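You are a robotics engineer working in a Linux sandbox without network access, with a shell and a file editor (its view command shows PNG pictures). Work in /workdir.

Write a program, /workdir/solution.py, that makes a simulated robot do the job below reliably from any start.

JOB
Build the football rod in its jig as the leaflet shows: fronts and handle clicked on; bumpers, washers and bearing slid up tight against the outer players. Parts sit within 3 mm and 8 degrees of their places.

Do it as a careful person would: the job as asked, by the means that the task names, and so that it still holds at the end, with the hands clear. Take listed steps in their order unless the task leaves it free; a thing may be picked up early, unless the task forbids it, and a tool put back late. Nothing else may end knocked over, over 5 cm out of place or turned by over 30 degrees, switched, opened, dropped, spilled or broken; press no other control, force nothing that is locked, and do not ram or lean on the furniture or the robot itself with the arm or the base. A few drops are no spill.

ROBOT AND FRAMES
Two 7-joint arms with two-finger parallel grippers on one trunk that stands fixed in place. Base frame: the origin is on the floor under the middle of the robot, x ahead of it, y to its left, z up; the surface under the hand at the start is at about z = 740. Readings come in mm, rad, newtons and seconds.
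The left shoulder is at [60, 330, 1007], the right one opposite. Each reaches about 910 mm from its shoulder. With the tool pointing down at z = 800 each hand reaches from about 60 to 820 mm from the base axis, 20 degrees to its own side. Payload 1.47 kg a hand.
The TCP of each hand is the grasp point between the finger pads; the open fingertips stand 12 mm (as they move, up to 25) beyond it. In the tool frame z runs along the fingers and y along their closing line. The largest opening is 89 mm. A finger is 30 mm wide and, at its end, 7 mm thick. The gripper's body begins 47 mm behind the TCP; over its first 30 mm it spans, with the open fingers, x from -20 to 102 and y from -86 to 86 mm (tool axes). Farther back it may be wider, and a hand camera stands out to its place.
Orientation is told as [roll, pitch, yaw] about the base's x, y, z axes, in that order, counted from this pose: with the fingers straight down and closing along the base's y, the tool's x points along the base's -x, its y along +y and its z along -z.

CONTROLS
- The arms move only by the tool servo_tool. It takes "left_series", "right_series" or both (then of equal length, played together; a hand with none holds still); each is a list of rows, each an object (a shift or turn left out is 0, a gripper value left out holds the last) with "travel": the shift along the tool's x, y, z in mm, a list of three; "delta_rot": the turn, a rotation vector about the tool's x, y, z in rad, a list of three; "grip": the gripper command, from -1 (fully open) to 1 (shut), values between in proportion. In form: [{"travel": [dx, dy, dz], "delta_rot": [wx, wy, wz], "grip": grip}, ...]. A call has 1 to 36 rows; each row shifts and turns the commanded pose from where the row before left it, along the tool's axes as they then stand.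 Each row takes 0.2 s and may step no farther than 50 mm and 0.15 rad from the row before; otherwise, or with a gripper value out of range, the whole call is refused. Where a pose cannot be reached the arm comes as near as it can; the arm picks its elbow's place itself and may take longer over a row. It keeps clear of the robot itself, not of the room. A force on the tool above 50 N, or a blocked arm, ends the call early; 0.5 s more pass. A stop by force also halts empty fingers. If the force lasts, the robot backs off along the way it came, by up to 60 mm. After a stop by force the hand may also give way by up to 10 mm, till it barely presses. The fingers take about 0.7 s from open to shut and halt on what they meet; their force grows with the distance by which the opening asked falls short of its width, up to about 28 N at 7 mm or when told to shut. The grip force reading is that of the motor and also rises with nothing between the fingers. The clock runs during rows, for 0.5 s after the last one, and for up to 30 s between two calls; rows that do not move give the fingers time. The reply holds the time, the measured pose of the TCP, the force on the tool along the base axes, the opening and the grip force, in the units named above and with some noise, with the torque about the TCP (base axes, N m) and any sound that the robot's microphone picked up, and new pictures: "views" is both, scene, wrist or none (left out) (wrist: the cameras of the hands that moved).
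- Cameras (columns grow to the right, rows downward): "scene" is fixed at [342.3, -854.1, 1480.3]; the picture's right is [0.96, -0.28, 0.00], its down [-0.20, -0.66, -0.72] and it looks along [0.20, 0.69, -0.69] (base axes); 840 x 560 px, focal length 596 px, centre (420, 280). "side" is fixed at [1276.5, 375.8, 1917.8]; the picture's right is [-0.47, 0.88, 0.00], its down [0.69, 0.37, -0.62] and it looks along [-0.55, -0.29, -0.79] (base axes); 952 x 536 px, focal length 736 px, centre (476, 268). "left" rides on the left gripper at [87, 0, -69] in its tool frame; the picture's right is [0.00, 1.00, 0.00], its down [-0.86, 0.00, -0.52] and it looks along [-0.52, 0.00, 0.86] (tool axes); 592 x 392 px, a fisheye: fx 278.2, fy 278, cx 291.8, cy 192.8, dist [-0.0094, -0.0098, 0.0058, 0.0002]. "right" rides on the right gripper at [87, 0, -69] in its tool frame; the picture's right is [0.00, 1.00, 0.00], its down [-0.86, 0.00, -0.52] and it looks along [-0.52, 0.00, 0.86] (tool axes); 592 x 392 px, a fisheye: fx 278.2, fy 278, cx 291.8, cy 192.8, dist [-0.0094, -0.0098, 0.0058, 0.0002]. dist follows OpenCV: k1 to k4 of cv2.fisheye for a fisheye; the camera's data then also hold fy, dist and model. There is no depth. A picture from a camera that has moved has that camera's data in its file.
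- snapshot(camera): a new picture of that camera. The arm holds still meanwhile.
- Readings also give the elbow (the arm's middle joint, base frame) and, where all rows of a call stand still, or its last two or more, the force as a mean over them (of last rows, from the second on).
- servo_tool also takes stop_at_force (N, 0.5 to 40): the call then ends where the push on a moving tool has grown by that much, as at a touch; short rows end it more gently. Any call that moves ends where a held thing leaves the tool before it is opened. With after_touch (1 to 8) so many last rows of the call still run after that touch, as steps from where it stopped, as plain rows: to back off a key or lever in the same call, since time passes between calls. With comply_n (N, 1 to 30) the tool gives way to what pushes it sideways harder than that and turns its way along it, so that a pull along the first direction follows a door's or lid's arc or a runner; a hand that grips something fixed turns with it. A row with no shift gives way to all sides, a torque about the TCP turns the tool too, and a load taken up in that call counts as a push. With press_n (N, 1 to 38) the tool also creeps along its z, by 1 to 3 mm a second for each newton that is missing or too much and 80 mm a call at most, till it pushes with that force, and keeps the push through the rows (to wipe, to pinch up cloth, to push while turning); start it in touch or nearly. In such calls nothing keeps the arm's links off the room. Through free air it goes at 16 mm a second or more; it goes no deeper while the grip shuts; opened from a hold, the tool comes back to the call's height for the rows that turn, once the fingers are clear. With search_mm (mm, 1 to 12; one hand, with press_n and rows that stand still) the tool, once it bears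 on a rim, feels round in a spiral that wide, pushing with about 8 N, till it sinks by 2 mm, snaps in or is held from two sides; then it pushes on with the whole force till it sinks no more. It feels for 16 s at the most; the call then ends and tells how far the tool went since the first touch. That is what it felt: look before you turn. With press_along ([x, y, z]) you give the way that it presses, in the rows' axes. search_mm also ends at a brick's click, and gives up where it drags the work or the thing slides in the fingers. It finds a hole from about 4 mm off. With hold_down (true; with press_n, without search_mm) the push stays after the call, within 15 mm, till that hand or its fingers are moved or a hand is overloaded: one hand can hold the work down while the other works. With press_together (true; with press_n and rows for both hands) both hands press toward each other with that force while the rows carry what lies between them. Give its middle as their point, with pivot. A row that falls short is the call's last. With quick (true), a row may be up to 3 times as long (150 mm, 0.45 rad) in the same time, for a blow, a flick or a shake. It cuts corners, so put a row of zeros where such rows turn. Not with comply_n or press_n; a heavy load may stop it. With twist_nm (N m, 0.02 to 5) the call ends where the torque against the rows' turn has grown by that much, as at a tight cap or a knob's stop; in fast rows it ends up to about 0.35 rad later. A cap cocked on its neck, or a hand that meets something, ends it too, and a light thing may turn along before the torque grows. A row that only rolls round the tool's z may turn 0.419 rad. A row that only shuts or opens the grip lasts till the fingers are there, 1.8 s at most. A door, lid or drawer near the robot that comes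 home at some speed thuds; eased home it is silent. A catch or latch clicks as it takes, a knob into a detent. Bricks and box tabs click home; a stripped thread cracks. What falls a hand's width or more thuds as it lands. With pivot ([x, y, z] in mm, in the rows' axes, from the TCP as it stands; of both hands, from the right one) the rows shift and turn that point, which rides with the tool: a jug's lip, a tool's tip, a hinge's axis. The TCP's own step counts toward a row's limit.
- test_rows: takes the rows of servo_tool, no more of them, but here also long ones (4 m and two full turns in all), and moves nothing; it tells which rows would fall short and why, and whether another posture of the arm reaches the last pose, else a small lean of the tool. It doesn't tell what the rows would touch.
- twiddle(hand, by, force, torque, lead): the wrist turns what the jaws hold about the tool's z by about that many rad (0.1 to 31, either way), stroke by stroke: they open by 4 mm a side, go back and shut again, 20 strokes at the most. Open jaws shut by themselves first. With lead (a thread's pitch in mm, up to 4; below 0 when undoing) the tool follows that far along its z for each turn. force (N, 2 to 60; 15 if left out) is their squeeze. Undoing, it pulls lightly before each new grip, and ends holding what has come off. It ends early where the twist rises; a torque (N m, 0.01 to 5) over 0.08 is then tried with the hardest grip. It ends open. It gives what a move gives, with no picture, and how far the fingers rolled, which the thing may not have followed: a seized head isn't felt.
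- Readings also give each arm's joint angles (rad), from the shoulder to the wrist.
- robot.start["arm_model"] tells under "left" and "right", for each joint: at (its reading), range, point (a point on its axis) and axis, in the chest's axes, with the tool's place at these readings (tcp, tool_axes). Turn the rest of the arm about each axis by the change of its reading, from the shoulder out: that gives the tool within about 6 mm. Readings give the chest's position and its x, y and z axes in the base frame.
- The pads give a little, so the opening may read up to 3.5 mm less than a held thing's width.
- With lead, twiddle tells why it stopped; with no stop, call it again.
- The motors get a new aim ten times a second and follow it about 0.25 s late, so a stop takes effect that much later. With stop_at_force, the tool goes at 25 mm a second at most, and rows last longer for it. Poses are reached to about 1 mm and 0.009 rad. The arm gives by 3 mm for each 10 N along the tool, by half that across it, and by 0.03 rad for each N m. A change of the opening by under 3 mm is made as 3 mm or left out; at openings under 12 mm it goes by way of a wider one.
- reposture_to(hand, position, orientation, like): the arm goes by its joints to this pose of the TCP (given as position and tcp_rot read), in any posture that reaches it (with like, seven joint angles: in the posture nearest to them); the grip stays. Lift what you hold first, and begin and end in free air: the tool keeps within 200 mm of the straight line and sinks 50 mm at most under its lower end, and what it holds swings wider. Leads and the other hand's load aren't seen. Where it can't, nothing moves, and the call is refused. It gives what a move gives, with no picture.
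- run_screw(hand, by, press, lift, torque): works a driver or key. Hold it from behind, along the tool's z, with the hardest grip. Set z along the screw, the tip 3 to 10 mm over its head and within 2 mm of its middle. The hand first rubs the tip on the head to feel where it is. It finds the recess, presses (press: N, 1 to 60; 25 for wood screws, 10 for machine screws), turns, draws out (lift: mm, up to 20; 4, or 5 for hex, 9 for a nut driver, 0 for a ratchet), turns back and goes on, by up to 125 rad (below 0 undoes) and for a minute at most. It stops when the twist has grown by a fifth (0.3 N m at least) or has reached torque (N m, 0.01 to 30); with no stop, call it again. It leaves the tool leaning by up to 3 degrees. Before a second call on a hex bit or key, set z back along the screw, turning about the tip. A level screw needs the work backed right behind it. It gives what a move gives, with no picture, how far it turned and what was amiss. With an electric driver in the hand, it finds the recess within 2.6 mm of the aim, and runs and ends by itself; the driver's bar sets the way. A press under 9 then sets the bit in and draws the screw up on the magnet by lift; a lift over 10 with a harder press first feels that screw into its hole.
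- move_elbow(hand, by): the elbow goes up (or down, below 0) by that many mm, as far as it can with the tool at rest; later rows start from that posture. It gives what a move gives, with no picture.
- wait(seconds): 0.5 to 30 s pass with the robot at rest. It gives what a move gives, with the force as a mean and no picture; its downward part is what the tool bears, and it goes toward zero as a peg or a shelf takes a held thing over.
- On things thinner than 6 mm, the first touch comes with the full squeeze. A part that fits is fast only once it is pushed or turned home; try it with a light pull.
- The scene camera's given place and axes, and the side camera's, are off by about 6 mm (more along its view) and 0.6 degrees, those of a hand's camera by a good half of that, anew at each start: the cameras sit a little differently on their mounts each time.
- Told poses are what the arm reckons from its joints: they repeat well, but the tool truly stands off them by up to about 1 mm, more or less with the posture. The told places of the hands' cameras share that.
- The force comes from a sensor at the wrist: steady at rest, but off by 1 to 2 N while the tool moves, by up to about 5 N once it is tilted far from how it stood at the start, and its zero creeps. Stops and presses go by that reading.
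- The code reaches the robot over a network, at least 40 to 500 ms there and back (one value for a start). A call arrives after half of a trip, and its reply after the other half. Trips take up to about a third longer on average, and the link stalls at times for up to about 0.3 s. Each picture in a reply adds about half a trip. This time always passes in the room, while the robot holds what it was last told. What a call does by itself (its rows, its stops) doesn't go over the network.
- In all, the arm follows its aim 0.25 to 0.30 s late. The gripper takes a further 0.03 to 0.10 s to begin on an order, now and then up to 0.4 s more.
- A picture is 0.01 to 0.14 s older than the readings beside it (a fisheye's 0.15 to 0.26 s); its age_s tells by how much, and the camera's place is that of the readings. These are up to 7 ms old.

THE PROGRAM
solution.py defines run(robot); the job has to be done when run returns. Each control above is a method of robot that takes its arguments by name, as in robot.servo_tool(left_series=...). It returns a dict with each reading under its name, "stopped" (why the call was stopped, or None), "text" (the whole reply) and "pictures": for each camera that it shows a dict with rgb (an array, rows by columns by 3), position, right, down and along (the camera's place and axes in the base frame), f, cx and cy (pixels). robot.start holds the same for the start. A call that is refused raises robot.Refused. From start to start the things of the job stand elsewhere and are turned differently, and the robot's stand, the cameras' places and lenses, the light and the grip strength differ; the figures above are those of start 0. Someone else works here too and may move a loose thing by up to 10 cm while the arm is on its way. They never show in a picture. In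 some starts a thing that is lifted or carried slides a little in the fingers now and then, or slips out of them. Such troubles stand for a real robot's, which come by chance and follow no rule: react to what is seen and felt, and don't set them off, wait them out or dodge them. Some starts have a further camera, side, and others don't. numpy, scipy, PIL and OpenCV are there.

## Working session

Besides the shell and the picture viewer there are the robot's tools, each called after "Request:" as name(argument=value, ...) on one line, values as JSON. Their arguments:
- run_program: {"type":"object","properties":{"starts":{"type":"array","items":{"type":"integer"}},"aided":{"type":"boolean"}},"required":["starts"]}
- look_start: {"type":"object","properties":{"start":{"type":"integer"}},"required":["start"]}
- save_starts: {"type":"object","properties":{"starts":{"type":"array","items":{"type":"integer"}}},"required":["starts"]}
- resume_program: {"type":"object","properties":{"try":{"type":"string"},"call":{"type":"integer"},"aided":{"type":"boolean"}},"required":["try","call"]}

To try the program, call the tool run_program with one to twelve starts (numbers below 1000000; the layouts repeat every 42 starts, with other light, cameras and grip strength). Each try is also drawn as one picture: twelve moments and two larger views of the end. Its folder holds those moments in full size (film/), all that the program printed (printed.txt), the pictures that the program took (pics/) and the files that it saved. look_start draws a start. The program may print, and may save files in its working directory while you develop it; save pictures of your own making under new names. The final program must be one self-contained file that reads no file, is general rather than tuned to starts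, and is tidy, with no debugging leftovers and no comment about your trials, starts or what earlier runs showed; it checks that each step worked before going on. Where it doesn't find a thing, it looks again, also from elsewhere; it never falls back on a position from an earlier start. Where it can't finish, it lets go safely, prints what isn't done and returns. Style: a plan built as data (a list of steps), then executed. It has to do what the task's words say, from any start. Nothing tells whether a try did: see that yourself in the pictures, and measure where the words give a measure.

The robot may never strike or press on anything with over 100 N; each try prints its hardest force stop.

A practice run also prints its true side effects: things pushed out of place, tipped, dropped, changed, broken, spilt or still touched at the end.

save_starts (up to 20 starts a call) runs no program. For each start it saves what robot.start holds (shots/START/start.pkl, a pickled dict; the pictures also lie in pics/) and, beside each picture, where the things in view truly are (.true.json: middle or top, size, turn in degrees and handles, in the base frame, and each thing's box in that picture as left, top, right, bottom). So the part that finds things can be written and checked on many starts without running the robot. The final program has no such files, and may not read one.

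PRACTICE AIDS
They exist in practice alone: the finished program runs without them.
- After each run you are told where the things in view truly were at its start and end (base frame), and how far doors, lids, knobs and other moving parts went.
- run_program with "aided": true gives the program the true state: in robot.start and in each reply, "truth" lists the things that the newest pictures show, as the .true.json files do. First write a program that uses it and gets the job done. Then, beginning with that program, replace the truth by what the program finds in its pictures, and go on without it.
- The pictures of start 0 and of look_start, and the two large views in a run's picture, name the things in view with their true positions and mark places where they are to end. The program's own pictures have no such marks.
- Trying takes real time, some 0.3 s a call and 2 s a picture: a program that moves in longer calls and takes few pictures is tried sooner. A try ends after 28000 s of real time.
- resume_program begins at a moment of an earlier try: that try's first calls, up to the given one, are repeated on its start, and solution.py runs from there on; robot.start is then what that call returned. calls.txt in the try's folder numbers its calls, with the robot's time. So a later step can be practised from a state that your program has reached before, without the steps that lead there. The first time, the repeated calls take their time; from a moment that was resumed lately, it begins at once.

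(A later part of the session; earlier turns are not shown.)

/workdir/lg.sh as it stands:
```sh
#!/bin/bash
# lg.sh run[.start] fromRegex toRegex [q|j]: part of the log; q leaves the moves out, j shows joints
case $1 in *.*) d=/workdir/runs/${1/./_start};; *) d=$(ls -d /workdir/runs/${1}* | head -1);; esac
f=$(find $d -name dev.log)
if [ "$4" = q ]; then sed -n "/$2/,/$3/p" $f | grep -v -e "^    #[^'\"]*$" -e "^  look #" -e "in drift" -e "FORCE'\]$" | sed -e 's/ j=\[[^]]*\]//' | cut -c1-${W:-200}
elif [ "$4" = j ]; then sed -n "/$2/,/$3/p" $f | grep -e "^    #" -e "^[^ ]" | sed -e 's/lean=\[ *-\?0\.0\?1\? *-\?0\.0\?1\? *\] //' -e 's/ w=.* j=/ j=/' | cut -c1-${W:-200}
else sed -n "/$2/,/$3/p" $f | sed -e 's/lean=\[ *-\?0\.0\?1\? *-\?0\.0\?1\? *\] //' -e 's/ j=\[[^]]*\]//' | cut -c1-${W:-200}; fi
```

```bash
cd /workdir && cat src/50_grasps.py src/70_plan.py
```

```text
# ---------------------------------------------------------------- taking hold

HOVER = 45.0
DROP = 8.0  # how far a part may fall when it is set down with the fingertips beyond it
UPSIDE_DOWN = pose(HALF * Z, np.pi * X)
Grasp = namedtuple("Grasp", "cost tool width firm", defaults=[True])
Plan = namedtuple("Plan", "cost hand thing stance grasp opening")


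def pad_pose(tip, yaw, lean, width):
    """The tool pose that puts the middle of the fingertips at tip when they are that far apart."""
    return backed(tool_pose(tip, yaw, lean), tip_length(width))


def top_grasps(kind):
    """Holds across a half from its top, each where enough of the pads bears on its widest piece."""
    flanks = [(34.0, corners(np.r_[-7:6, 22:31], [0], np.arange(3, 12.0))), (26.0, corners(range(-27, -10), [0], range(4, 11))),
              (23.6, corners(range(45, 52), [0], range(2, 6) if kind is FRONT else range(9, 13))),
              (22.0, corners(range(-58, -48), [0], range(3, 12)))]
    for at, yaw, lean, high in product(range(-64, 56, 2), (np.pi, 0), (0, -0.25, 0.25, -0.5, 0.5, -1.1, 1.1), (2, 5)):
        tip = (at, 0, high + 15 * abs(np.sin(lean)))
        for width, flank in flanks:
            x, _, z = apply(inverse(tool_pose(tip, yaw, lean * Y)), flank).T
            if np.any((np.abs(x) < 18) & (z < 2)):
                touch = flank[(np.abs(x) < 14.5) & (z < 0)]
                if len(touch) >= 25:
                    cost = 0.02 * abs(touch[:, 0].mean() - 2) + 15 / len(touch) + 2 * abs(lean) + 0.4 * (yaw == 0) + 0.2 * (high - 2)
                    yield Grasp(cost, pad_pose(tip, yaw, lean * Y, width), width)
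                break


@lru_cache(None)
def player_grasps(kind):
    """Upside down, a half has the shape of the other kind."""
    return [*top_grasps(kind), *(grasp._replace(tool=UPSIDE_DOWN @ grasp.tool) for grasp in top_grasps(FRONT if kind is BACK else BACK))]


@lru_cache(None)
def ring_grasps(kind):
    """Holds across a round part with the camera toward its leading end (+y), the wrist leaning back from that end.

    A ring that is hemmed in can also be lifted by its end faces."""
    width, grasps = 2.0 * kind.radius, []
    best_deep = {BUMPER: 7, WASHER: 5, BEARING: 8, HANDLE: 9}[kind]
    best_ahead = {BUMPER: 6, WASHER: 3, BEARING: 0, HANDLE: 0}[kind]
    aheads = (0, -12, 12, -26, 26) if kind is HANDLE else {best_ahead, 0, -6, -9, -12, 10}
    holds = list(product((0, -0.2, 0.2, 0.35, 0.5, 0.7, 0.9, 1.1, 1.3), (best_deep, 4, 2.5), aheads))
    if kind is WASHER:
        holds.append((1.3, 0.3, 11))
    for lean, deep, ahead in holds:
        tool = tool_pose((0, 0, 0), -np.pi / 2, lean * X) @ pose((-ahead, 0, deep - tip_length(width)))
        cost = abs(lean) + 0.15 * (best_deep - deep) + 0.04 * abs(ahead - best_ahead)
        grasps.append(Grasp(cost, tool, width, firm=kind is not BUMPER or ahead >= 0))
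    if kind is not HANDLE:
        length = 2.0 * kind.half_length
        grasps += [Grasp(1 + 0.03 * abs(aside) - 0.04 * deep, pad_pose((aside, 0, -deep), 0, (0, 0, 0), length), length, firm=False)
                   for aside, deep in product((0, -8, 8), (2, -5))]
    return grasps


def same_poses(thing):
    """The poses that a part can be said to have once it is gripped, each with the cost of a hold from its top."""
    if thing.kind in (BACK, FRONT):
        flat = levelled(thing.kind, thing.pose)
        return [(0, thing.pose)] + [(0.5, flat)] * int(0.08 < angle_between(flat, thing.pose) < 0.5)
    options = []
    for end in (1,) if thing.kind is HANDLE else (1, -1):
        axis = end * thing.pose[:3, 1]
        level = abs(axis[2]) < 0.8
        T = thing.pose.copy()
        T[:3, 0] = unit(np.cross(axis, Z if level else X))
        T[:3, 1], T[:3, 2] = axis, np.cross(T[:3, 0], axis)
        rolls = (0, -0.15, 0.15, -0.3, 0.3, -0.5, 0.5) if level else np.arange(24) * np.pi / 12
        options += [(1.5 * abs(roll) * level, T @ pose(turn=roll * Y)) for roll in rolls]
    return options


def open_gap(T, width, room):
    """How much room the fingers have at T, on their way there and while they shut, at the best of two openings."""
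    shut = clearance(T @ gripper_boxes(round(width)), room, 6)
    if shut < 0.5:
        return shut, width
    return max((min(shut, *(clearance(backed(T, by) @ gripper_boxes(round(opening)), room, 6) for by in (0, 20, HOVER))), opening)
               for opening in (width + 6, width + 14))


def plan_grasp(bench, thing, goal, hands, firm=True):
    """The best hold that one of the hands can take on the thing where it lies and keep at the goal, or None.

    A firm hold can push the thing along the rod. Holds like those tried before count as worse."""
    grasps = player_grasps(thing.kind) if thing in bench.players else ring_grasps(thing.kind)
    room, poses, best = bench.room(thing), same_poses(thing), None
    options = [(cost + grasp.cost, hand, stance, grasp)
               for grasp in grasps if goal[2, :3] @ grasp.tool[:3, 2] < -0.2 and grasp.firm >= firm
               for cost, stance in poses if stance[2, :3] @ grasp.tool[:3, 2] < -0.4 for hand in hands]
    for cost, hand, stance, grasp in sorted(options, key=lambda option: option[0]):
        if best and cost >= best.cost:
            break
        pick = stance @ grasp.tool
        if hand.reaches(pick) and hand.reaches(backed(pick, HOVER), SPAN + 6) and hand.reaches(goal @ grasp.tool):
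            gap, opening = open_gap(pick, grasp.width, room)
            if gap >= 0.5:
                gap = min(gap, clearance(goal @ grasp.tool @ gripper_boxes(round(grasp.width + 6)), room, 6))
            cost += 0.5 * max(2 - gap, 0) + 0.2 * (opening < grasp.width + 10) + 0.0005 * hand.stretch(pick)
            cost += 0.8 * sum(other is hand and distance(T, pick) < 8 and angle_between(T, pick) < 0.15 for other, T in bench.tried)
            if gap >= 0.5 and (not best or cost < best.cost):
                best = Plan(cost, hand, thing, stance, grasp, opening)
    return best


def free_spots(bench, thing, attitudes):
    """Poses in the given attitudes on the bare table in front of the jig, where both hands reach."""
    others, (x, y) = bench.boxes(thing), bench.jig.pose[:2, 3]
    places = [(x - back, y / 2 + aside, TABLE) for aside, back in product((0, 60, -60, 130, -130, 220, -220), (180, 240))]
    free = [place for place in places if clearance(pose(place) @ round_boxes(10, -60, 60)[:1], others, 80) > 50]
    return [grounded(thing.kind, flat_pose(*place, yaw) @ T) for place in free[:2] for T in attitudes
            for yaw in (np.pi / 2, -np.pi / 2, 0, np.pi)]


def take(bench, plan):
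    """Grips a thing as planned, after a last look at it from just above."""
    hand, thing, grasp, before = plan.hand, plan.thing, plan.grasp, plan.thing.pose
    bench.tried.append((hand, plan.stance @ grasp.tool))
    travel(bench, hand, backed(plan.stance @ grasp.tool, HOVER), plan.opening)
    if not bench.refit(thing, hand.look()):
        search(bench, thing, before)
    if distance(before, thing.pose) > 5 or angle_between(before, thing.pose) > 0.12:
        raise Trouble(f"the {thing.kind.name} is not where it was")
    stance = thing.pose @ inverse(before) @ plan.stance
    pick, thin = stance @ grasp.tool, np.ptp(box_corners(stance @ thing.kind.boxes)[:, 2]) < 6
    if clearance(pick @ gripper_boxes(round(hand.width)), bench.room(thing), 1) < -0.5:
        bench.tried.pop()
        raise Trouble(f"the fingers have no room beside the {thing.kind.name}")
    hand.settle(backed(pick, HOVER - 5), 0.7)
    hand.move(backed(hand.aim, 5 - HOVER - 5 * thin), step=8, stop_at_force=3 if thin else 5)
    if (pick[:3, 3] - hand.tool[:3, 3]) @ pick[:3, 2] > 2:
        hand.move(backed(hand.aim, HOVER))
        look_round(bench, pick[:3, 3])
        raise Trouble(f"the fingers met something beside the {thing.kind.name}")
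    width = hand.grip(grasp.width - 3 if thing.kind is BUMPER else 0)
    if hand.shut or not grasp.width - 5 < width < grasp.width + 2.5:
        let_go(hand)
        search(bench, thing, stance)
        raise Trouble(f"the fingers shut on {width:.0f} mm, not on the {thing.kind.name}")
    hand.load, hand.held = thing, inverse(hand.tool) @ stance
    hand.held[1, 3] = 0


def let_go(hand, rise=HOVER):
    hand.load = None
    hand.grip(min(max(hand.width, 16) + 9, OPEN))
    hand.move(backed(hand.aim, rise), step=20)


def lose_check(bench, hand, stopped):
    """Raises if the load has left the fingers, after looking for where it went."""
    thing = hand.load
    if "left the tool" in (stopped or "") or hand.lost_load:
        hand.load = None
        search(bench, thing, thing.pose)
        raise Trouble(f"the {thing.kind.name} slipped out of the fingers")


def way_out(bench, hand):
    """Tool poses that bring the load from under whatever is over it, to where it can be lifted."""
    room, body = bench.room(hand.load), hand.boxes(hand.width)
    start = shifted(hand.aim, 4 * Z)

    def clear(T, offsets, margin):
        return all(clearance(shifted(T, offset) @ body, room, margin + 1) > margin for offset in offsets)

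    upward = np.outer((14, 24, 34, 50), Z)
    if clear(start, upward, -1):
        return []
    for length, angle in product(range(20, 200, 15), np.arange(16) * np.pi / 8):
        end = shifted(start, length * heading(angle))
        if hand.reaches(end) and clear(end, upward, 8) and clear(start, np.outer(range(10, length, 10), heading(angle)), 1):
            return [start, end]
    return []


def carry(bench, hand, goal):
    """Carries the load, low over the things, till it is at the goal pose. Where it catches, it has slid in the fingers."""
    for _ in range(3):
        path, free = way_out(bench, hand), hand.force
        path += low_route(bench, hand, path[-1] if path else hand.aim, goal @ inverse(hand.held))
        stopped = hand.move(*path, step=16)
        lose_check(bench, hand, stopped)
        if stopped in (None, "out of reach") and distance(hand.tool, path[-1]) < 8 and np.linalg.norm(hand.force - free) < 8:
            return
        if stopped == "out of reach":
            hand.ease_arm()
        else:
            lose_check(bench, hand, hand.move(shifted(hand.tool, 6 * unit(hand.force - free) + 15 * Z), step=8))
            look_at_load(bench, hand)
    raise Trouble(f"the {hand.load.kind.name} could not be carried on ({stopped})")


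def look_at_load(bench, hand):
    """Takes a picture and finds in it how the load sits in the fingers, where it may have slid or turned."""
    view, thing, tool = hand.look(), hand.load, hand.tool
    pads, others = backed(tool, -18), bench.boxes(thing)
    squeeze = hand.width / (2 * BUMPER.radius) if thing.kind is BUMPER else 1
    solids, in_pads = composite([(thing.kind, np.diag([squeeze, 1, 1, 1]))]), inverse(pads) @ tool @ hand.held

    def moved(xs, zs, turns, sigma):
        starts = [pads @ pose((x, 0, z), turn * Y) @ in_pads for x, z, turn in product(xs, zs, turns)]
        return best_fit([view], solids, starts, sigma, (12, 8, 5, 3, 2)[len(turns) == 1:], others, pads)

    best = moved([0], [0], [0], (1.5, 1, 0.25, 0.003, 0.008, 0.01))
    slid = moved((-4, 0, 4), (-4, 0, 4), [0], (2.5, 1, 2.5, 0.003, 0.008, 0.01))
    turned = moved((-7, 0, 7), (-6, 0, 6), (-0.3, 0, 0.3), (4, 1, 4, 0.01, 0.12, 0.02))
    if max(slid.agreement, turned.agreement) < 0.72:
        far = moved((-16, -8, 0, 8, 16), (-24, -18, -12, 0, 10), (-0.7, 0, 0.7), (4, 1, 4, 0.01, 0.2, 0.02))
        turned = max(turned, far, key=lambda fit: fit.agreement)
    for fit, margin in ((slid, 0.08), (turned, 0.05 if angle_between(turned.pose, best.pose) > 0.07 else 0.25)):
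        if fit.agreement > max(best.agreement + margin, 0.55):
            best = fit
    lose_check(bench, hand, "left the tool" if best.agreement < 0.4 and hand.grip_force < 1.5 else None)
    if best.agreement < 0.25:
        raise Trouble(f"it is not clear how the {thing.kind.name} is held")
    thing.pose, hand.held = best.pose, inverse(tool) @ best.pose
    return view


def lower(hand, goal, above, beyond, force):
    """Lowers the load from that far above the goal till it is that far beyond or meets that force."""
    hand.settle(shifted(goal @ inverse(hand.held), above * Z), 0.7)
    return hand.move(shifted(hand.aim, -(above + beyond) * Z), step=2.5, stop_at_force=force)


def wriggle(hand, radius, way):
    """Takes the load once round a small circle while pressing it lightly that way."""
    start = hand.aim = hand.tool
    circle = [shifted(start, apply(pose(turn=angle * way), radius * X)) for angle in np.arange(10) * np.pi / 4]
    return hand.move(start, start, *circle, start, press_n=4, press_along=(way @ start[:3, :3]).tolist())


def set_down(bench, hand, goal):
    carry(bench, hand, shifted(goal, (DROP + 10) * Z))
    lose_check(bench, hand, lower(hand, goal, DROP + 4, 6, 3))
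    let_go(hand)


def put_aside(bench, hand):
    """Sets the load down on the free table, if there is a spot that suits its hold."""
    for spot in free_spots(bench, hand.load, resting_attitudes(hand.load)):
        T = spot @ inverse(hand.held)
        if hand.reaches(T) and clearance(T @ gripper_boxes(round(hand.width + 9)), bench.room(hand.load), 1) > -DROP:
            return set_down(bench, hand, spot)


def fetch(bench, things, goal, hands):
    """Takes the handiest of the things in a hold that suits the goal, and returns the hand.

    Where there is no such hold, a thing is first brought to a better place."""
    for _ in range(4):
        if all(thing.pose is None for thing in things):
            search(bench, things[0], goal)
        known = [thing for thing in things if thing.pose is not None]
        known = [thing for thing in known if clearance(thing.pose @ thing.kind.boxes, goal @ thing.kind.boxes) < 5] or known
        plans = [plan for plan in (plan_grasp(bench, thing, goal, hands) for thing in known) if plan]
        if plans:
            plan = min(plans, key=lambda plan: plan.cost)
            take(bench, plan)
            return plan.hand
        if not any(relay(bench, thing) for thing in known) and not any(rake(bench, thing) for thing in known):
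            break
    for thing in known:
        search(bench, thing, thing.pose)
    raise Trouble(f"no {things[0].kind.name} can be taken hold of")


def resting_attitudes(thing):
    """How a part may be set down: level the right way up, else on end so that it tips that way, else level as it is."""
    if thing.kind in (BACK, FRONT):
        return [np.eye(4)] if thing.pose[2, 2] > 0 else [pose(turn=slope * Y) for slope in (-1.05, -1.2, 1.05)] + [UPSIDE_DOWN]
    return [np.eye(4)] if abs(thing.pose[2, 1]) < 0.8 else [pose(turn=-slope * X) for slope in (np.pi / 2, 1.15)]


def relay(bench, thing):
    """Moves a thing to the free table in front of the jig. False if no hand can take it."""
    for spot in free_spots(bench, thing, resting_attitudes(thing)):
        plan = plan_grasp(bench, thing, shifted(spot, DROP * Z), bench.rig.hands, firm=False)
        if plan and (distance(spot, thing.pose) > 20 or angle_between(spot, thing.pose) > 0.3):
            take(bench, plan)
            set_down(bench, plan.hand, spot)
            search(bench, thing, spot)
            return True
    return False


def rake(bench, thing):
    """Pushes a thing that is out of reach or hemmed in over the table with shut fingers. False if there is no way."""
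    room, body = bench.room(thing), thing.pose @ thing.kind.boxes
    middle = box_corners(body).mean(0) * (1, 1, 0) + (TABLE + 3) * Z
    hand = min(bench.rig.hands, key=lambda hand: np.linalg.norm(middle - hand.shoulder))
    home = np.arctan2(*(hand.shoulder - middle)[1::-1])
    for turn, lean in product(sorted(np.arange(-7, 9) * np.pi / 8, key=abs), (0, 0.3, 0.6)):
        way = heading(home + turn)
        if any(clearance(pose(d * way + Z) @ body, room, 1) < 0 for d in (10, 35, 60, 85)):
            continue
        for behind in range(20, 90, 4):
            start = pad_pose(middle - behind * way + 4 * lean * Z, home + turn + hand.side * np.pi / 2, lean * np.cross(Z, heading(home)), 0)
            if clearance(start @ gripper_boxes(0), body, 7) >= 7:
                break
        end = shifted(start, 85 * way)
        if all(hand.reaches(T) and clearance(T @ gripper_boxes(0), room, 3) > 1 for T in (backed(start, HOVER), start, end)):
            travel(bench, hand, backed(start, HOVER), 0.1)
            if not hand.move(start, step=8, stop_at_force=4):
                hand.move(end, step=8, stop_at_force=8)
            hand.move(shifted(hand.aim, HOVER * Z - 8 * way))
            search(bench, thing, shifted(thing.pose, 70 * way))
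            return True
    return False


# ---------------------------------------------------------------- the plan

LEFT, RIGHT = 1, -1
ATTEMPTS = 10
Step = namedtuple("Step", "name action arguments")
PLAN = [
    Step("find the jig", find_jig, ()),
    Step("learn the left camera", calibrate, (LEFT,)),
    Step("learn the right camera", calibrate, (RIGHT,)),
    Step("find the rack and the rod", find_rack_and_rod, ()),
    Step("find the backs", find_players, (BACK, RIGHT)),
    Step("find the fronts", find_players, (FRONT, LEFT)),
    Step("lay the left back in its nest", seat_back, (NESTS[0],)),
    Step("lay the middle back in its nest", seat_back, (NESTS[1],)),
    Step("lay the right back in its nest", seat_back, (NESTS[2],)),
    Step("lay the rod over the pins", lay_rod, ()),
    Step("click the right front on", click_front, (NESTS[2],)),
    Step("click the middle front on", click_front, (NESTS[1],)),
    Step("click the left front on", click_front, (NESTS[0],)),
    Step("slide the left bumper on", fit_ring, (BUMPER, LEFT)),
    Step("slide the right bumper on", fit_ring, (BUMPER, RIGHT)),
    Step("slide the left washer on", fit_ring, (WASHER, LEFT)),
    Step("slide the right washer on", fit_ring, (WASHER, RIGHT)),
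    Step("slide the bearing on", fit_ring, (BEARING, RIGHT)),
    Step("click the handle on", click_handle, ()),
    Step("see that the right side is still tight", fit_ring, (BEARING, RIGHT)),
    Step("see that the left side is still tight", fit_ring, (WASHER, LEFT)),
]


def empty_hands(bench):
    """Sets what a hand holds down on the free table, or else lowers it where it is till it touches, and lets go."""
    rig = bench.rig
    for hand in rig.hands:
        if hand.load and hand.lost_load:
            hand.load = None
        if hand.load not in (None, bench.rod):
            with suppress(Trouble):
                put_aside(bench, hand)
    holding = [hand for hand in rig.hands if hand.load]
    if holding:
        rig.move({hand: [shifted(hand.aim, -120 * Z)] for hand in holding}, 5, stop_at_force=4)
        for hand in holding:
            hand.load = None
        rig.grip(holding, max(hand.width for hand in holding) + 12)
        rig.move({hand: [backed(hand.aim, HOVER)] for hand in holding}, 20)


def perform(bench, step):
    """Does a step, trying again from what is then seen if it goes wrong. False if it stays undone."""
    for _ in range(ATTEMPTS):
        try:
            step.action(bench, *step.arguments)
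            return True
        except Exception as trouble:
            print(f"{step.name}: {trouble}")
            empty_hands(bench)
    return False


def run(robot):
    bench = Bench(robot)
    undone = list(PLAN)
    while undone and perform(bench, undone[0]):
        undone.pop(0)
    for hand in bench.rig.hands:
        with suppress(Trouble):
            park(bench, hand)
    print("Not done: " + "; ".join(step.name for step in undone) if undone else "The football rod is built.")
```

```bash
cd /workdir && W=200 ./lg.sh 027.15 "STEP 17" "STEP 18" | head -90
```

```text
STEP 17 slide the bearing on after call 473 t=954 cpu=108
  plan_grasp: right bearing [702.  19.] cost 0.52 tool [ 0.  3. 16.] [-0.2 -0.   0. ] yaw -1.6 open 52.0
    #474 956s r n=3  p=[557.5 -142.4 979.6] yaw=-3.14 w=60.1 g=0.0 F=[0.2 -0.4 -0.5] 
    #475 swing right p=[674. -53. 980.]
    #476 960s r n=4  p=[701.6 7.3 827.3] yaw=1.54 lean=[ 0.2  -0.01] w=51.9 g=0.1 F=[0.0 -0.3 -0.1] 
  look #477 right by _blook/take w=51.9
  fit bearing in refit a=0.82/106 d=[1.4 0.4 0. ] [-0.   0.   0.2] at [703.2  19.7 767. ] truth [705.0, 20.0, 767.0] yaw 178.0 tilt 90 err [-1.8 -0.3  0. ]
  fit bearing in refit a=0.82/106 d=[1.4 0.4 0. ] [-0.   0.   0.2] at [703.3  19.7 767. ] truth [705.0, 20.0, 767.0] yaw 178.0 tilt 90 err [-1.7 -0.3  0. ]
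    #478 962s r n=1  p=[703.3 8.5 822.4] yaw=1.54 lean=[ 0.2  -0.01] w=51.9 g=0.0 F=[0.1 -0.3 -0.2] 
    #479 964s r n=6 saf p=[703.6 16.4 782.9] yaw=1.54 lean=[ 0.2  -0.01] w=51.9 g=0.1 F=[0.2 -0.3 0.0] 
    #480 965s r n=1  p=[703.7 16.2 783.2] yaw=1.54 lean=[ 0.2  -0.01] w=37.8 g=28.2 F=[0.2 0.0 0.2] 
    #481 973s r n=36  p=[693.7 -260.2 797.8] yaw=2.88 lean=[0.03 0.  ] w=37.4 g=27.9 F=[0.1 -0.4 0.0] 
    #482 976s r n=9  p=[693.8 -259.9 798.3] yaw=-2.31 w=37.4 g=27.8 F=[0.1 -0.4 -0.3] 
    #483 977s r n=3  p=[694.0 -260.0 797.3] yaw=-2.06 lean=[-0.14  0.01] w=45.6 g=0.1 F=[-0.3 0.0 -0.3] 
  FAULT bearing at [ 694. -262.  781.]
    #484 980s r n=11  p=[694.4 -262.6 915.8] yaw=3.14 w=59.7 g=0.2 F=[-0.3 -0.6 -0.2] 
  look #485 right by _blook/look_at w=59.7
  candidates: [[681.0, -248.0, 757.0], [822.0, -117.0, 759.0], [743.0, -171.0, 758.0]] (3s)
    #486 985s r n=3  p=[650.8 -248.9 847.7] yaw=-3.14 w=59.7 g=0.2 F=[0.1 -0.5 0.1] 
  look #487 right by _blook/look_at w=59.7
    #488 989s r n=15  p=[681.1 -219.9 847.8] yaw=1.57 w=59.7 g=0.2 F=[0.0 -0.4 0.4] 
  look #489 right by _blook/look_at w=59.7
  fit rack in examine a=0.44/144 d=[0.8 0.4 0. ] [-0.   0.   0.1] at [703.6  49.7 740. ] truth [704.0, 50.0, 749.0] yaw -92.0 tilt 0 err [-0.4 -0.3 -9. ]
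  fit rest in examine a=0.76/114 d=[ 1.7 -0.5 -0. ] [ 0.   0.  -0.5] at [786.2  43.5 740. ] truth [786.0, 43.0, 756.0] yaw -92.0 tilt 0 err [  0.2   0.5 -16. ]
  examine: bearing at [ 681.1 -249.   758.6] x[ 0.7  -0.71  0.08] y[0.71 0.7  0.  ] truth [682.0, -249.0, 759.0] yaw -45.0 tilt 90 err [-0.9 -0.  -0.4] (6s)
slide the bearing on: the bearing slipped out of the fingers
  plan_grasp: right bearing [ 681. -249.] cost 0.28 tool [ 0.  0. 16.] [ 0. -0.  0.] yaw -1.6 open 52.0
    #490 1001s r n=21  p=[680.4 -248.8 820.1] yaw=-2.36 w=51.5 g=0.1 F=[-0.8 -0.7 -0.6] 
  look #491 right by _blook/take w=51.5
  fit bearing in refit a=0.73/126 d=[-0.1  0.4 -0.1] [ 0.  -0.  -0.2] at [ 681.  -248.7  758.5] truth [682.0, -249.0, 759.0] yaw -45.0 tilt 90 err [-1.   0.3 -0.5]
  fit bearing in refit a=0.71/126 d=[-0.1  0.3 -0.1] [ 0.  -0.  -0.3] at [ 681.  -248.7  758.5] truth [682.0, -249.0, 759.0] yaw -45.0 tilt 90 err [-1.   0.3 -0.5]
    #492 1003s r n=1  p=[680.5 -248.4 814.5] yaw=-2.36 w=51.5 g=0.0 F=[0.3 -0.6 0.1] 
    #493 1005s r n=6 saf p=[680.6 -249.2 773.4] yaw=-2.36 w=51.5 g=0.0 F=[0.0 -0.7 0.5] 
    #494 1006s r n=1  p=[681.5 -248.2 774.9] yaw=-2.36 w=37.4 g=27.9 F=[0.5 -1.1 2.1] 
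    #495 1013s r n=29  p=[593.3 -433.0 811.7] yaw=-1.57 w=37.4 g=27.4 F=[0.1 -0.5 -0.3] 
  look #496 right by _blook/look_at_load w=37.4
  look_at_load: [0.73 0.69 0.85] in tool [ 0.2 -0.5 16.4] bearing at [ 592.9 -432.7  795.3] x[ 1.   -0.01 -0.  ] y[0.01 1.   0.01] truth [594.0, -434.0, 796.0] yaw 0.0 tilt 90 err [-1.1  1.3 -0.7] (3s
  fit rod in fit_rod a=0.99/158 d=[ 0.6  3.  -0.5] [-0.  -0.   0.1] at [597.1 -22.  795.4] truth [596.0, -24.0, 796.0] yaw 0.0 tilt 90 err [ 1.1  2.  -0.6]
    #497 1017s r n=1  p=[596.9 -412.3 811.6] yaw=-1.56 w=37.4 g=27.7 F=[0.1 0.2 -0.3] 
    #498 1020s r n=7 saf p=[596.7 -399.3 812.1] yaw=-1.56 w=37.4 g=27.8 F=[0.1 -0.5 -0.4] 
    #499 1021s r n=2  p=[596.9 -396.9 811.9] yaw=-1.56 w=37.4 g=27.8 F=[-0.1 -0.6 -0.3] 
    #500 1022s r n=4 saf p=[596.9 -391.6 811.7] yaw=-1.56 w=37.4 g=28.1 F=[-0.1 -0.8 -0.1] 
    #501 1024s r n=7 saf p=[596.3 -378.0 811.4] yaw=-1.57 w=37.4 g=28.4 F=[0.2 -0.4 -0.1] 
    #502 1027s r n=8 saf p=[597.7 -343.8 811.4] yaw=-1.56 w=37.4 g=27.6 F=[-0.6 -0.3 0.3] 
    #503 1029s r n=8 saf p=[597.0 -299.8 811.9] yaw=-1.56 w=37.4 g=28.3 F=[0.0 -0.3 -0.2] 
    #504 1032s r n=8 saf p=[597.7 -254.3 811.8] yaw=-1.56 w=37.4 g=27.8 F=[-0.6 -0.8 0.1] 
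    #505 1034s r n=8 saf p=[597.7 -210.0 811.9] yaw=-1.56 w=37.4 g=28.1 F=[-2.1 -0.8 0.9] 
    #506 1037s r n=8 saf p=[597.4 -166.4 811.7] yaw=-1.56 w=37.4 g=28.3 F=[-1.1 -0.4 0.7] 
    #507 1038s r n=2  p=[597.1 -163.5 811.9] yaw=-1.57 w=37.4 g=27.4 F=[-1.1 -0.3 0.2] 
    #508 1039s r n=2  p=[597.3 -162.0 811.9] yaw=-1.57 w=37.4 g=27.7 F=[-2.3 -0.6 0.7] 
    #509 1040s r n=2  p=[597.2 -161.2 812.0] yaw=-1.57 w=37.4 g=27.7 F=[-0.8 -4.7 -0.5] 
    #510 1041s r n=1  p=[597.4 -161.2 811.8] yaw=-1.57 w=37.4 g=28.2 F=[-3.2 -6.3 1.9] 
    #511 1042s r n=2  p=[597.2 -161.2 811.9] yaw=-1.57 w=37.4 g=28.1 F=[-0.1 -3.3 -1.3] 
    #512 1043s r n=1  p=[597.2 -161.5 811.9] yaw=-1.56 w=37.4 g=27.6 F=[-0.2 -2.0 0.2] 
    #513 1044s r n=1  p=[597.0 -162.6 811.8] yaw=-1.56 w=37.4 g=28.1 F=[0.2 -0.6 -0.5] 
    #514 1045s r n=1  p=[597.1 -162.7 811.9] yaw=-1.56 w=46.8 g=0.1 F=[0.2 -0.6 0.2] 
    #515 1047s r n=3  p=[597.4 -163.2 857.4] yaw=-1.56 w=46.8 g=0.0 F=[0.3 -0.6 0.2] 
    #516 1050s r n=14  p=[557.5 -164.9 867.0] yaw=3.13 w=59.7 g=0.1 F=[0.3 -0.4 0.2] 
  look #517 right by _blook/look_at w=59.7
  fit jig in drift a=0.96/116 d=[ 0.5  0.5 -0. ] [-0.  0.  0.] at [581.9  86.  739.9] 
    #518 1054s r n=2  p=[595.5 -165.1 914.7] yaw=3.14 w=59.7 g=0.0 F=[0.0 -0.7 -0.3] 
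  look #519 right by _blook/look_at w=59.7
  candidates: [[739.0, 2.0, 763.0], [528.0, -121.0, 762.0], [720.0, -276.0, 761.0]] (3s)
    #520 1060s r n=6  p=[687.0 -9.3 842.5] yaw=-3.14 lean=[ 0.13 -0.27] w=59.7 g=0.1 F=[0.3 -0.2 -0.1] 
  look #521 right by _blook/look_at w=59.7
    #522 1064s r n=15  p=[714.3 18.6 855.6] yaw=1.57 lean=[ 0.14 -0.27] w=59.7 g=0.0 F=[0.7 -0.4 0.6] 
  look #523 right by _blook/look_at w=59.7
  fit rack in examine a=0.33/655 d=[ 0.5 -0.  -0. ] [-0. -0. -0.] at [703.3  49.3 740. ] truth [704.0, 50.0, 749.0] yaw -92.0 tilt 0 err [-0.7 -0.7 -9. ]
  fit rest in examine a=0.61/868 d=[ 0.1 -0.1 -0. ] [-0.   0.  -0.1] at [784.6  44.  740. ] truth [786.0, 43.0, 756.0] yaw -92.0 tilt 0 err [ -1.4   1.  -16. ]
  examine: False (6s)
    #524 1073s r n=3  p=[714.1 18.9 979.1] yaw=1.57 lean=[ 0.13 -0.27] w=59.7 g=0.0 F=[0.3 -0.4 0.4] 
    #525 swing right p=[ 498. -122.  980.]
    #526 1078s r n=4  p=[498.5 -120.6 852.9] yaw=3.14 w=59.7 g=0.0 F=[0.2 -0.4 0.2] 
  look #527 right by _blook/look_at w=59.7
    #528 1082s r n=15  p=[528.0 -92.4 853.5] yaw=1.57 w=59.7 g=0.0 F=[0.2 -0.4 0.2] 
  look #529 right by _blook/look_at w=59.7
  fit rack in examine a=0.39/90 d=[-0.9 -0.1 -0. ] [-0.   0.   0.2] at [701.9  49.2 740. ] truth [704.0, 50.0, 749.0] yaw -92.0 tilt 0 err [-2.1 -0.8 -9. ]
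  fit rest in examine a=0.65/161 d=[-7.  0. -0.] [ 0.   0.  -0.4] at [783.5  44.1 740. ] truth [786.0, 43.0, 756.0] yaw -92.0 tilt 0 err [ -2.5   1.1 -16. ]
  examine: False (6s)
    #530 1093s r n=14  p=[565.0 -164.9 887.1] yaw=-3.14 w=59.7 g=0.0 F=[0.1 -0.4 0.6] 
  look #531 right by _blook/look_at w=59.7
    #532 1097s r n=13  p=[594.1 -135.0 886.9] yaw=1.57 w=59.7 g=0.1 F=[-0.2 -0.6 0.0] 
  look #533 right by _blook/look_at w=59.7
  fit rack in examine a=0.40/143 d=[-3.9  0.2 -0. ] [-0.  -0.   0.9] at [705.   49.5 740. ] truth [704.0, 50.0, 749.0] yaw -92.0 tilt 0 err [ 1.  -0.5 -9. ]
  fit rest in examine a=0.79/151 d=[-0.6 -0.5 -0. ] [ 0.  0. -0.] at [783.9  43.6 740. ] truth [786.0, 43.0, 756.0] yaw -92.0 tilt 0 err [ -2.1   0.6 -16. ]
  examine: False (6s)
    #534 1111s r n=36  p=[592.7 -165.1 915.5] yaw=-0.13 w=59.7 g=0.0 F=[0.3 -0.5 0.3] 
    #535 1112s r n=1  p=[592.8 -165.7 916.9] yaw=0.00 w=59.7 g=0.0 F=[0.4 -0.5 0.4] 
  look #536 right by _blook/look_at w=59.7
  candidates: [[763.0, -183.0, 755.0], [520.0, -124.0, 758.0], [760.0, -186.0, 765.0]] (3s)
```

```bash
cd /workdir && cat rv.py && cat src/20_vision.py
```

```text
"""views of a run by call number"""
from dv2 import *
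from sb import crop
class _R: pass
class Run:
    def __init__(s,r):
        s.d=glob.glob(f'/workdir/runs/{r}_*' if '.' not in r else '/workdir/runs/'+r.replace('.','_start'))[0];s.p=pickle.load(open(glob.glob(s.d+'/**/dev.pkl',recursive=True)[0],'rb'))
        fs=sorted((f for f in glob.glob(s.d+'/pics/*.png') if not f.split('/')[-1].startswith('000')),key=lambda f:int(f.split('/')[-1].split('_')[0]))
        s.v={v[0]:(f,v) for f,v in zip(fs[-len(s.p['views']):],s.p['views'])}
    def view(s,n):
        f,(n,name,w,tool,mount,bal,things,held)=s.v[n];v=View(load(f),bal,mount,tool@finger_boxes(w));v.tool=tool;v.held=held;v.file=f;return v
    def bench(s,n):
        r=_R();r.start=pickle.load(open('/workdir/shots/0/start.pkl','rb'));b=Bench(r)
        for t,(k,p) in zip([*b.parts,b.jig,b.rack,b.rest,b.leaflet],s.v[n][1][6]): t.pose=p
        return b
    def show(s,ns,cols=3,sc=1,gain=1.3): tile([cv2.putText(img(s.view(n),sc,gain),str(n),(5,16),0,.6,(255,255,0),1) for n in ns],cols)
if __name__=='__main__':
    import sys;Run(sys.argv[1]).show([int(a) for a in sys.argv[4:]],int(sys.argv[2]),float(sys.argv[3]))


# ---------------------------------------------------------------- pictures

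def white_balance(picture):
    """The colour of the picture's nearly neutral parts, which are mostly the table."""
    rgb = np.asarray(picture["rgb"], np.float32)[::4, ::4].reshape(-1, 3)
    neutral = rgb[(rgb.min(1) > 15) & (rgb.max(1) < 245) & (rgb[:, 0] < 1.6 * rgb[:, 2]) & (rgb[:, 0] > 0.8 * rgb[:, 2])]
    return np.median(neutral / neutral.mean(1, keepdims=True), axis=0) if len(neutral) else np.ones(3, np.float32)


class View:
    """A picture with its lens, the pose of its camera and the boxes of the robot that hide parts of it."""

    def __init__(self, picture, balance, mount=np.eye(4), blockers=()):
        self.rgb = cv2.GaussianBlur(np.asarray(picture["rgb"], np.float32) / balance, (0, 0), 0.7)
        self.focal = np.array([picture["f"], picture.get("fy", picture["f"])])
        self.centre = np.array([picture["cx"], picture["cy"]])
        self.dist = picture["dist"] if picture.get("model") == "fisheye" else None
        turn = Rotation.from_matrix(np.c_[picture["right"], picture["down"], picture["along"]])
        self.told = pose(picture["position"], turn.as_rotvec())
        self.pose = self.told @ mount
        self.blockers = list(blockers)

    @property
    def eye(self):
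        return self.pose[:3, 3]

    def lens(self, q):
        """Pixels of points in the camera's frame."""
        if self.dist is None:
            return self.centre + self.focal * q[..., :2] / np.maximum(q[..., 2:], 1.0)
        r = np.maximum(np.hypot(q[..., 0], q[..., 1]), 1e-9)
        angle = np.arctan2(r, q[..., 2])
        bend = 1 + sum(k * angle ** (2 * i + 2) for i, k in enumerate(self.dist))
        return self.centre + self.focal * q[..., :2] * (angle * bend / r)[..., None]

    def pixels(self, points):
        return self.lens(apply(inverse(self.pose), points))

    def shows(self, pixels, margin=2):
        size = np.array(self.rgb.shape[1::-1])
        inside = np.all((pixels > margin) & (pixels < size - 1 - margin), axis=-1)
        if self.dist is not None:
            inside &= np.linalg.norm((pixels - self.centre) / self.focal, axis=-1) < 1.03 - margin / self.focal[0]
        return inside

    def sample(self, pixels):
        grid = np.asarray(pixels, np.float32).reshape(len(pixels), -1, 2)
        colours = cv2.remap(self.rgb, grid, None, cv2.INTER_CUBIC, borderMode=cv2.BORDER_REPLICATE)
        return np.maximum(colours, 0).reshape(np.shape(pixels)[:-1] + (3,))

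    def hidden(self, points, others=()):
        """Which points of the base frame lie behind the robot's boxes or the other boxes."""
        boxes = np.array([*self.blockers, *others]).reshape(-1, 4, 4)
        back = np.linalg.inv(boxes)
        eye = (back[:, :3, :3] @ self.eye + back[:, :3, 3])[:, None]
        rate = (points - self.eye) @ back[:, :3, :3].swapaxes(1, 2) + 1e-12
        near, far = (-np.sign(rate) - eye) / rate, (np.sign(rate) - eye) / rate
        return np.any((near.max(-1) < np.minimum(far.min(-1), 1)) & (near.max(-1) > 0), axis=0)


def likeness(rgb, colour):
    """A number that is higher on the named colour than on what lies round it."""
    r, g, b = np.moveaxis(rgb, -1, 0)
    total = r + g + b + 25
    light, red, yellow = np.log(total), (r - g) / total, (g - b) / total
    warmth = red + yellow
    return {"blue": lambda: -3 * warmth,
            "orange": lambda: 3 * red,
            "tan": lambda: 0.4 * light - 5 * np.abs(warmth - 0.12),
            "wood": lambda: -4 * np.abs(warmth - 0.17),
            "white": lambda: light - 3 * np.abs(warmth),
            "black": lambda: -light - 2 * np.abs(warmth),
            "light": lambda: light,
            "warm": lambda: 4 * warmth}[colour]()


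def membership(rgb, colour):
    """1 on what is brown, dark grey rubber or else pale (light grey or white), and 0 on other colours."""
    r, g, b = np.moveaxis(rgb, -1, 0)
    total = r + g + b + 25
    red, yellow = (r - g) / total, (g - b) / total
    if colour == "brown":
        limits = [(red - 0.035) / 0.03, (0.2 - red) / 0.04, (red - yellow + 0.03) / 0.03]
    elif colour == "rubber":
        limits = [(0.09 - np.abs(red + yellow)) / 0.04, (120 - total) / 30]
    else:
        limits = 2 * [(0.17 - np.abs(red + yellow - 0.03)) / 0.06, (total - 60) / 50]
    return np.clip(limits, 0, 1).prod(0)


def contrast(inside, outside, colour):
    """How much an edge looks like the border of that colour.

    Glossy and pale things, and holes in them, may be lighter or darker than what is round them, and so may rubber in the shade."""
    if colour not in ("metal", "brown", "pale", "hole", "rubber"):
        return likeness(inside, colour) - likeness(outside, colour)
    change = np.hypot(contrast(inside, outside, "light"), contrast(inside, outside, "warm"))
    if colour == "metal":
        return change
    change = np.minimum(1.6 * change, 1) * membership(outside if colour == "hole" else inside, colour)
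    return np.maximum(change, contrast(inside, outside, "black")) if colour == "rubber" else change


def model_edges(view, solids, T, others=(), spacing=3.0):
    """Visible outline points of a model at pose T, in the model's frame, with tangents, normals and colours."""
    eye = apply(inverse(T), view.eye)
    found = []
    for solid in solids:
        if solid.colour:
            per_pixel = np.linalg.norm(np.clip(eye, solid.points.min(0), solid.points.max(0)) - eye) / view.focal[0]
            points, tangents, normals = solid.outline(eye, spacing * per_pixel)
            found.append((points, tangents, normals, np.full(len(points), solid.colour, object)))
    points, tangents, normals, colours = (np.concatenate(part) for part in zip(*found))
    keep = view.shows(view.pixels(apply(T, points)), 4)
    points, tangents, normals, colours = points[keep], tangents[keep], normals[keep], colours[keep]
    reach = np.linalg.norm(points - eye, axis=1)
    probes = points + np.array([-1.5, -0.3, 0.3, 2.0])[:, None, None] * normals * (reach / view.focal[0])[:, None]
    entries = np.array([solid.entry(eye, probes.reshape(-1, 3)) for solid in solids]).reshape(len(solids), 4, -1)
    depth = (entries.min(0) - 1) * reach
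    same = np.isfinite(depth) & (np.array([solid.colour for solid in solids], object)[entries.argmin(0)] == colours)
    keep = same[:2].all(0) & (~same[2:] & (depth[2:] > -3)).all(0)
    keep &= ~view.hidden(apply(T, probes[::3].reshape(-1, 3)), others).reshape(2, -1).any(0)
    return points[keep], tangents[keep], normals[keep], colours[keep]


def match_edges(view, edges, T, radius):
    """Looks across each outline point for its edge: model points, pixels, normals and weights."""
    points, tangents, normals, colours = edges
    at = view.pixels(apply(T, points))
    along = unit(view.pixels(apply(T, points + 0.1 * tangents)) - at)
    across = along[:, ::-1] * (1, -1)
    across *= np.sign(np.sum(across * (view.pixels(apply(T, points + 0.1 * normals)) - at), 1))[:, None]
    offsets = np.arange(-radius - 2, radius + 2.01, 0.5)
    line = at[:, None] + offsets[:, None] * across[:, None]
    rgb = sum(view.sample(line + side * along[:, None]) for side in (-1, 0, 1)) / 3
    drop = np.zeros((len(points), len(offsets) - 6))
    for colour in set(colours):
        drop[colours == colour] = np.clip(contrast(rgb[colours == colour, :-6], rgb[colours == colour, 6:], colour), 0, 1)
    slope = np.linalg.norm(rgb[:, 2:-4] - rgb[:, 4:-2], axis=-1)
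    offsets = offsets[3:-3]
    peak = (slope[:, 1:-1] >= slope[:, :-2]) & (slope[:, 1:-1] > slope[:, 2:])
    score = peak * (drop * np.sqrt(slope))[:, 1:-1] * np.exp(-0.7 * (offsets[1:-1] / radius) ** 2)
    best, rows = score.argmax(1) + 1, np.arange(len(points))
    before, top, after = (slope[rows, best + i] for i in (-1, 0, 1))
    offset = offsets[best] + np.clip(0.25 * (after - before) / np.maximum(2 * top - before - after, 1e-6), -0.3, 0.3)
    weight = np.clip((drop[rows, best] - 0.06) / 0.3, 0, 1) * np.clip(top / 5, 0, 1) * (score.max(1) > 0)
    return points, at + offset[:, None] * across, across, weight


class Fit:
    """Fits a model's outline to pictures.

    place(x, view) gives the model's pose in the camera's frame for the parameters x, which start
    at zero and are expected within sigma. agreement is the share of the outline that was found;
    in all_round every direction of the outline counts alike, so that a straight edge earns little."""

    def __init__(self, views, solids, place, sigma, radii=(8, 5, 3, 2), others=()):
        sigma = np.asarray(sigma, float)
        x = np.zeros(len(sigma))
        self.x, self.agreement, self.all_round, self.count = x, 0.0, 0.0, 0
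        for radius in radii:
            matches = []
            for view in views:
                T = view.pose @ place(x, view)
                edges = model_edges(view, solids, T, others)
                if len(edges[0]):
                    matches.append((view, *match_edges(view, edges, T, radius)))
            if not matches:
                return
            weight = np.concatenate([match[4] for match in matches])

            def misses(x):
                return np.concatenate([np.sum((view.lens(apply(place(x, view), points)) - pixels) * across, 1)
                                       for view, points, pixels, across, _ in matches])

            miss = misses(x)
            slopes = np.array([(misses(x + 1e-3 * s) - miss) * 1e3 for s in np.diag(sigma)]).T
            for scale in radius * np.array([0.6, 0.4, 0.25, 0.25]):
                w = 0.5 * weight / (1 + (miss / scale) ** 2) ** 2
                normal = slopes.T @ (w[:, None] * slopes) + np.eye(len(x))
                x = x - sigma * np.linalg.solve(normal, slopes.T @ (w * miss) + x / sigma)
                miss = misses(x)
        self.matches, self.miss = matches, miss
        self.x, self.count = x, len(weight)
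        found = ((weight > 0.2) & (np.abs(miss) < 1.2)) * min(self.count / 25, 1)
        rarity = np.concatenate([1 / np.sum(np.clip(match[3] @ match[3].T, 0, 1) ** 8, 1) for match in matches])
        self.agreement, self.all_round = found.mean(), np.average(found, weights=rarity)


def fit_pose(views, solids, T, sigma, radii=(8, 5, 3, 2), others=(), frame=None):
    """Fits a model near the pose T. sigma holds shifts along and turns about the axes of frame (or of T)."""
    middle = T if frame is None else frame
    local = inverse(middle) @ T
    fit = Fit(views, solids, lambda x, view: inverse(view.pose) @ middle @ pose(x[:3], x[3:]) @ local,
              np.maximum(sigma, 1e-6), radii, others)
    fit.pose = middle @ pose(fit.x[:3], fit.x[3:]) @ local
    return fit


def best_fit(views, solids, starts, *arguments):
    """The best of the fits from one pose or several."""
    return max((fit_pose(views, solids, T, *arguments) for T in np.reshape(starts, (-1, 4, 4))), key=lambda fit: fit.agreement)


class Scan:
    """Searches a picture for a model's outline on a map of the level at the given height.

    What lies behind the masks (boxes) counts as unseen."""

    PITCH, CELL, WAYS = 1.5, 48, 16

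    def __init__(self, view, middle, reach, height, size, masks=()):
        self.view, self.height, self.maps = view, height, {}
        self.border = int(1.3 * size / self.PITCH) + 30
        self.cells = np.ceil(2 * np.array(reach) / self.PITCH / self.CELL).astype(int)
        shape = self.cells * self.CELL + 2 * self.border
        self.origin = np.array(middle[:2]) - shape * self.PITCH / 2
        grid = np.moveaxis(np.indices(shape), 0, -1) * self.PITCH + self.origin
        pixels = view.pixels(np.dstack([grid, np.full(shape, height)]))
        self.rgb, self.seen = cv2.GaussianBlur(view.sample(pixels), (0, 0), 0.6), view.shows(pixels).astype(np.uint8)
        for mask in (*masks, *view.blockers):
            points = box_corners([mask])
            if points[:, 2].max() < view.eye[2] - 10:
                cv2.fillConvexPoly(self.seen, cv2.convexHull(self.on_map(points)[:, ::-1].astype(np.int32)), 0)

    def edge_map(self, colour, way):
        if (colour, way) not in self.maps:
            step = 1.6 * np.array([np.sin(2 * np.pi * way / self.WAYS), np.cos(2 * np.pi * way / self.WAYS)])
            outside, inside = (cv2.warpAffine(self.rgb, np.c_[np.eye(2), s], self.rgb.shape[1::-1]) for s in (-step, step))
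            strength = np.clip((contrast(inside, outside, colour) - 0.05) / 0.25, 0, 1).astype(np.float32) * self.seen
            self.maps[colour, way] = cv2.GaussianBlur(cv2.dilate(strength, np.ones((2, 2))), (0, 0), 0.8).astype(np.float16)
        return self.maps[colour, way]

    def on_map(self, points):
        eye = self.view.eye
        level = eye + (points - eye) * ((self.height - eye[2]) / (points[:, 2] - eye[2]))[:, None]
        return (level[:, :2] - self.origin) / self.PITCH

    def run(self, solids, stances, colour=None):
        """The best (score, pose) of each cell. Stances are poses over the origin; cells without the colour are left out."""
        found, half = [], self.CELL // 2
        for cell in np.ndindex(*self.cells):
            i, j = self.border + half + self.CELL * np.array(cell)
            window = np.s_[i - half - 6:i + half + 6, j - half - 6:j + half + 6]
            if np.sum(self.seen[window] * (likeness(self.rgb[window], colour) > 0.5 if colour else 1)) >= 25:
                place = (*(self.origin + self.PITCH * np.array([i, j])), 0)
                found.append(max((self.try_stance(solids, shifted(T, place)) for T in stances), key=lambda result: result[0]))
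        return sorted(found, key=lambda result: -result[0])

    def try_stance(self, solids, T):
        points, tangents, normals, colours = model_edges(self.view, solids, T, spacing=5.0)
        at = self.on_map(apply(T, points))
        across = (self.on_map(apply(T, points + tangents)) - at)[:, ::-1] * (1, -1)
        across *= np.sign(np.sum(across * (self.on_map(apply(T, points + normals)) - at), 1))[:, None]
        ways = np.round(np.arctan2(across[:, 1], across[:, 0]) * self.WAYS / (2 * np.pi)).astype(int) % self.WAYS
        total = np.zeros((self.CELL, self.CELL), np.float32)
        for (i, j), colour, way in zip(np.round(at).astype(int) - self.CELL // 2, colours, ways):
            window = self.edge_map(colour, way)[max(i, 0):i + self.CELL, max(j, 0):j + self.CELL]
            if window.shape == total.shape:
                total += window
        best = np.array(np.unravel_index(total.argmax(), total.shape)) - self.CELL // 2
        return total.max() / max(len(points) + 5, 20), shifted(T, (*(self.PITCH * best), 0))


def striped(view, T):
    """Whether the player at T shows the stripes of a front."""
    along, across = np.meshgrid(np.arange(-2, 27, 2.0), np.arange(-11, 11.1, 1.0))
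    chest = view.sample(view.pixels(apply(T, np.dstack([along, across, np.full_like(along, HALF)]))))
    orange = np.median(likeness(chest, "orange"), axis=1)
    return max(orange[:8].min(), orange[-8:].min()) < 0.55 * orange[9:14].mean()


def find_hole(view, rod, y, reach=10.0):
    """How clearly a hole shows near y on the rod, how far along from y it is, and how far it is rolled from the top.

    The reflections on the rod run along it, so only the rim of a hole changes the picture along the rod."""
    step, radius = 0.25, 2.7
    eye = apply(inverse(rod), view.eye)
    rolls = np.arctan2(eye[0], eye[2]) + np.arange(-1.2, 1.2, step / ROD_RADIUS)
    shifts = np.arange(-reach - 5, reach + 5, step)
    roll, shift = np.meshgrid(rolls, shifts)
    skin = view.sample(view.pixels(apply(rod, np.dstack([ROD_RADIUS * np.sin(roll), y + shift, ROD_RADIUS * np.cos(roll)]))))
    change = np.zeros(roll.shape, np.float32)
    change[2:-2] = np.tanh(contrast(skin[4:], skin[:-4], "metal") / 0.35)
    across, along = step * (np.indices((33, 33))[::-1] - 16)
    off = np.hypot(ROD_RADIUS * np.sin(across / ROD_RADIUS), along)
    rim = np.exp(-((off - radius) / 0.4) ** 2) * np.abs(along)
    score = cv2.filter2D(change - np.median(change, axis=0), -1, rim / rim.sum(), borderType=cv2.BORDER_CONSTANT)
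    i, j = np.unravel_index(score.argmax(), score.shape)
    return score[i, j], shifts[i], rolls[j]
```

```bash
cd /workdir && python rv.py 027.15 2 1 517 519
```

```text
(no output)
```

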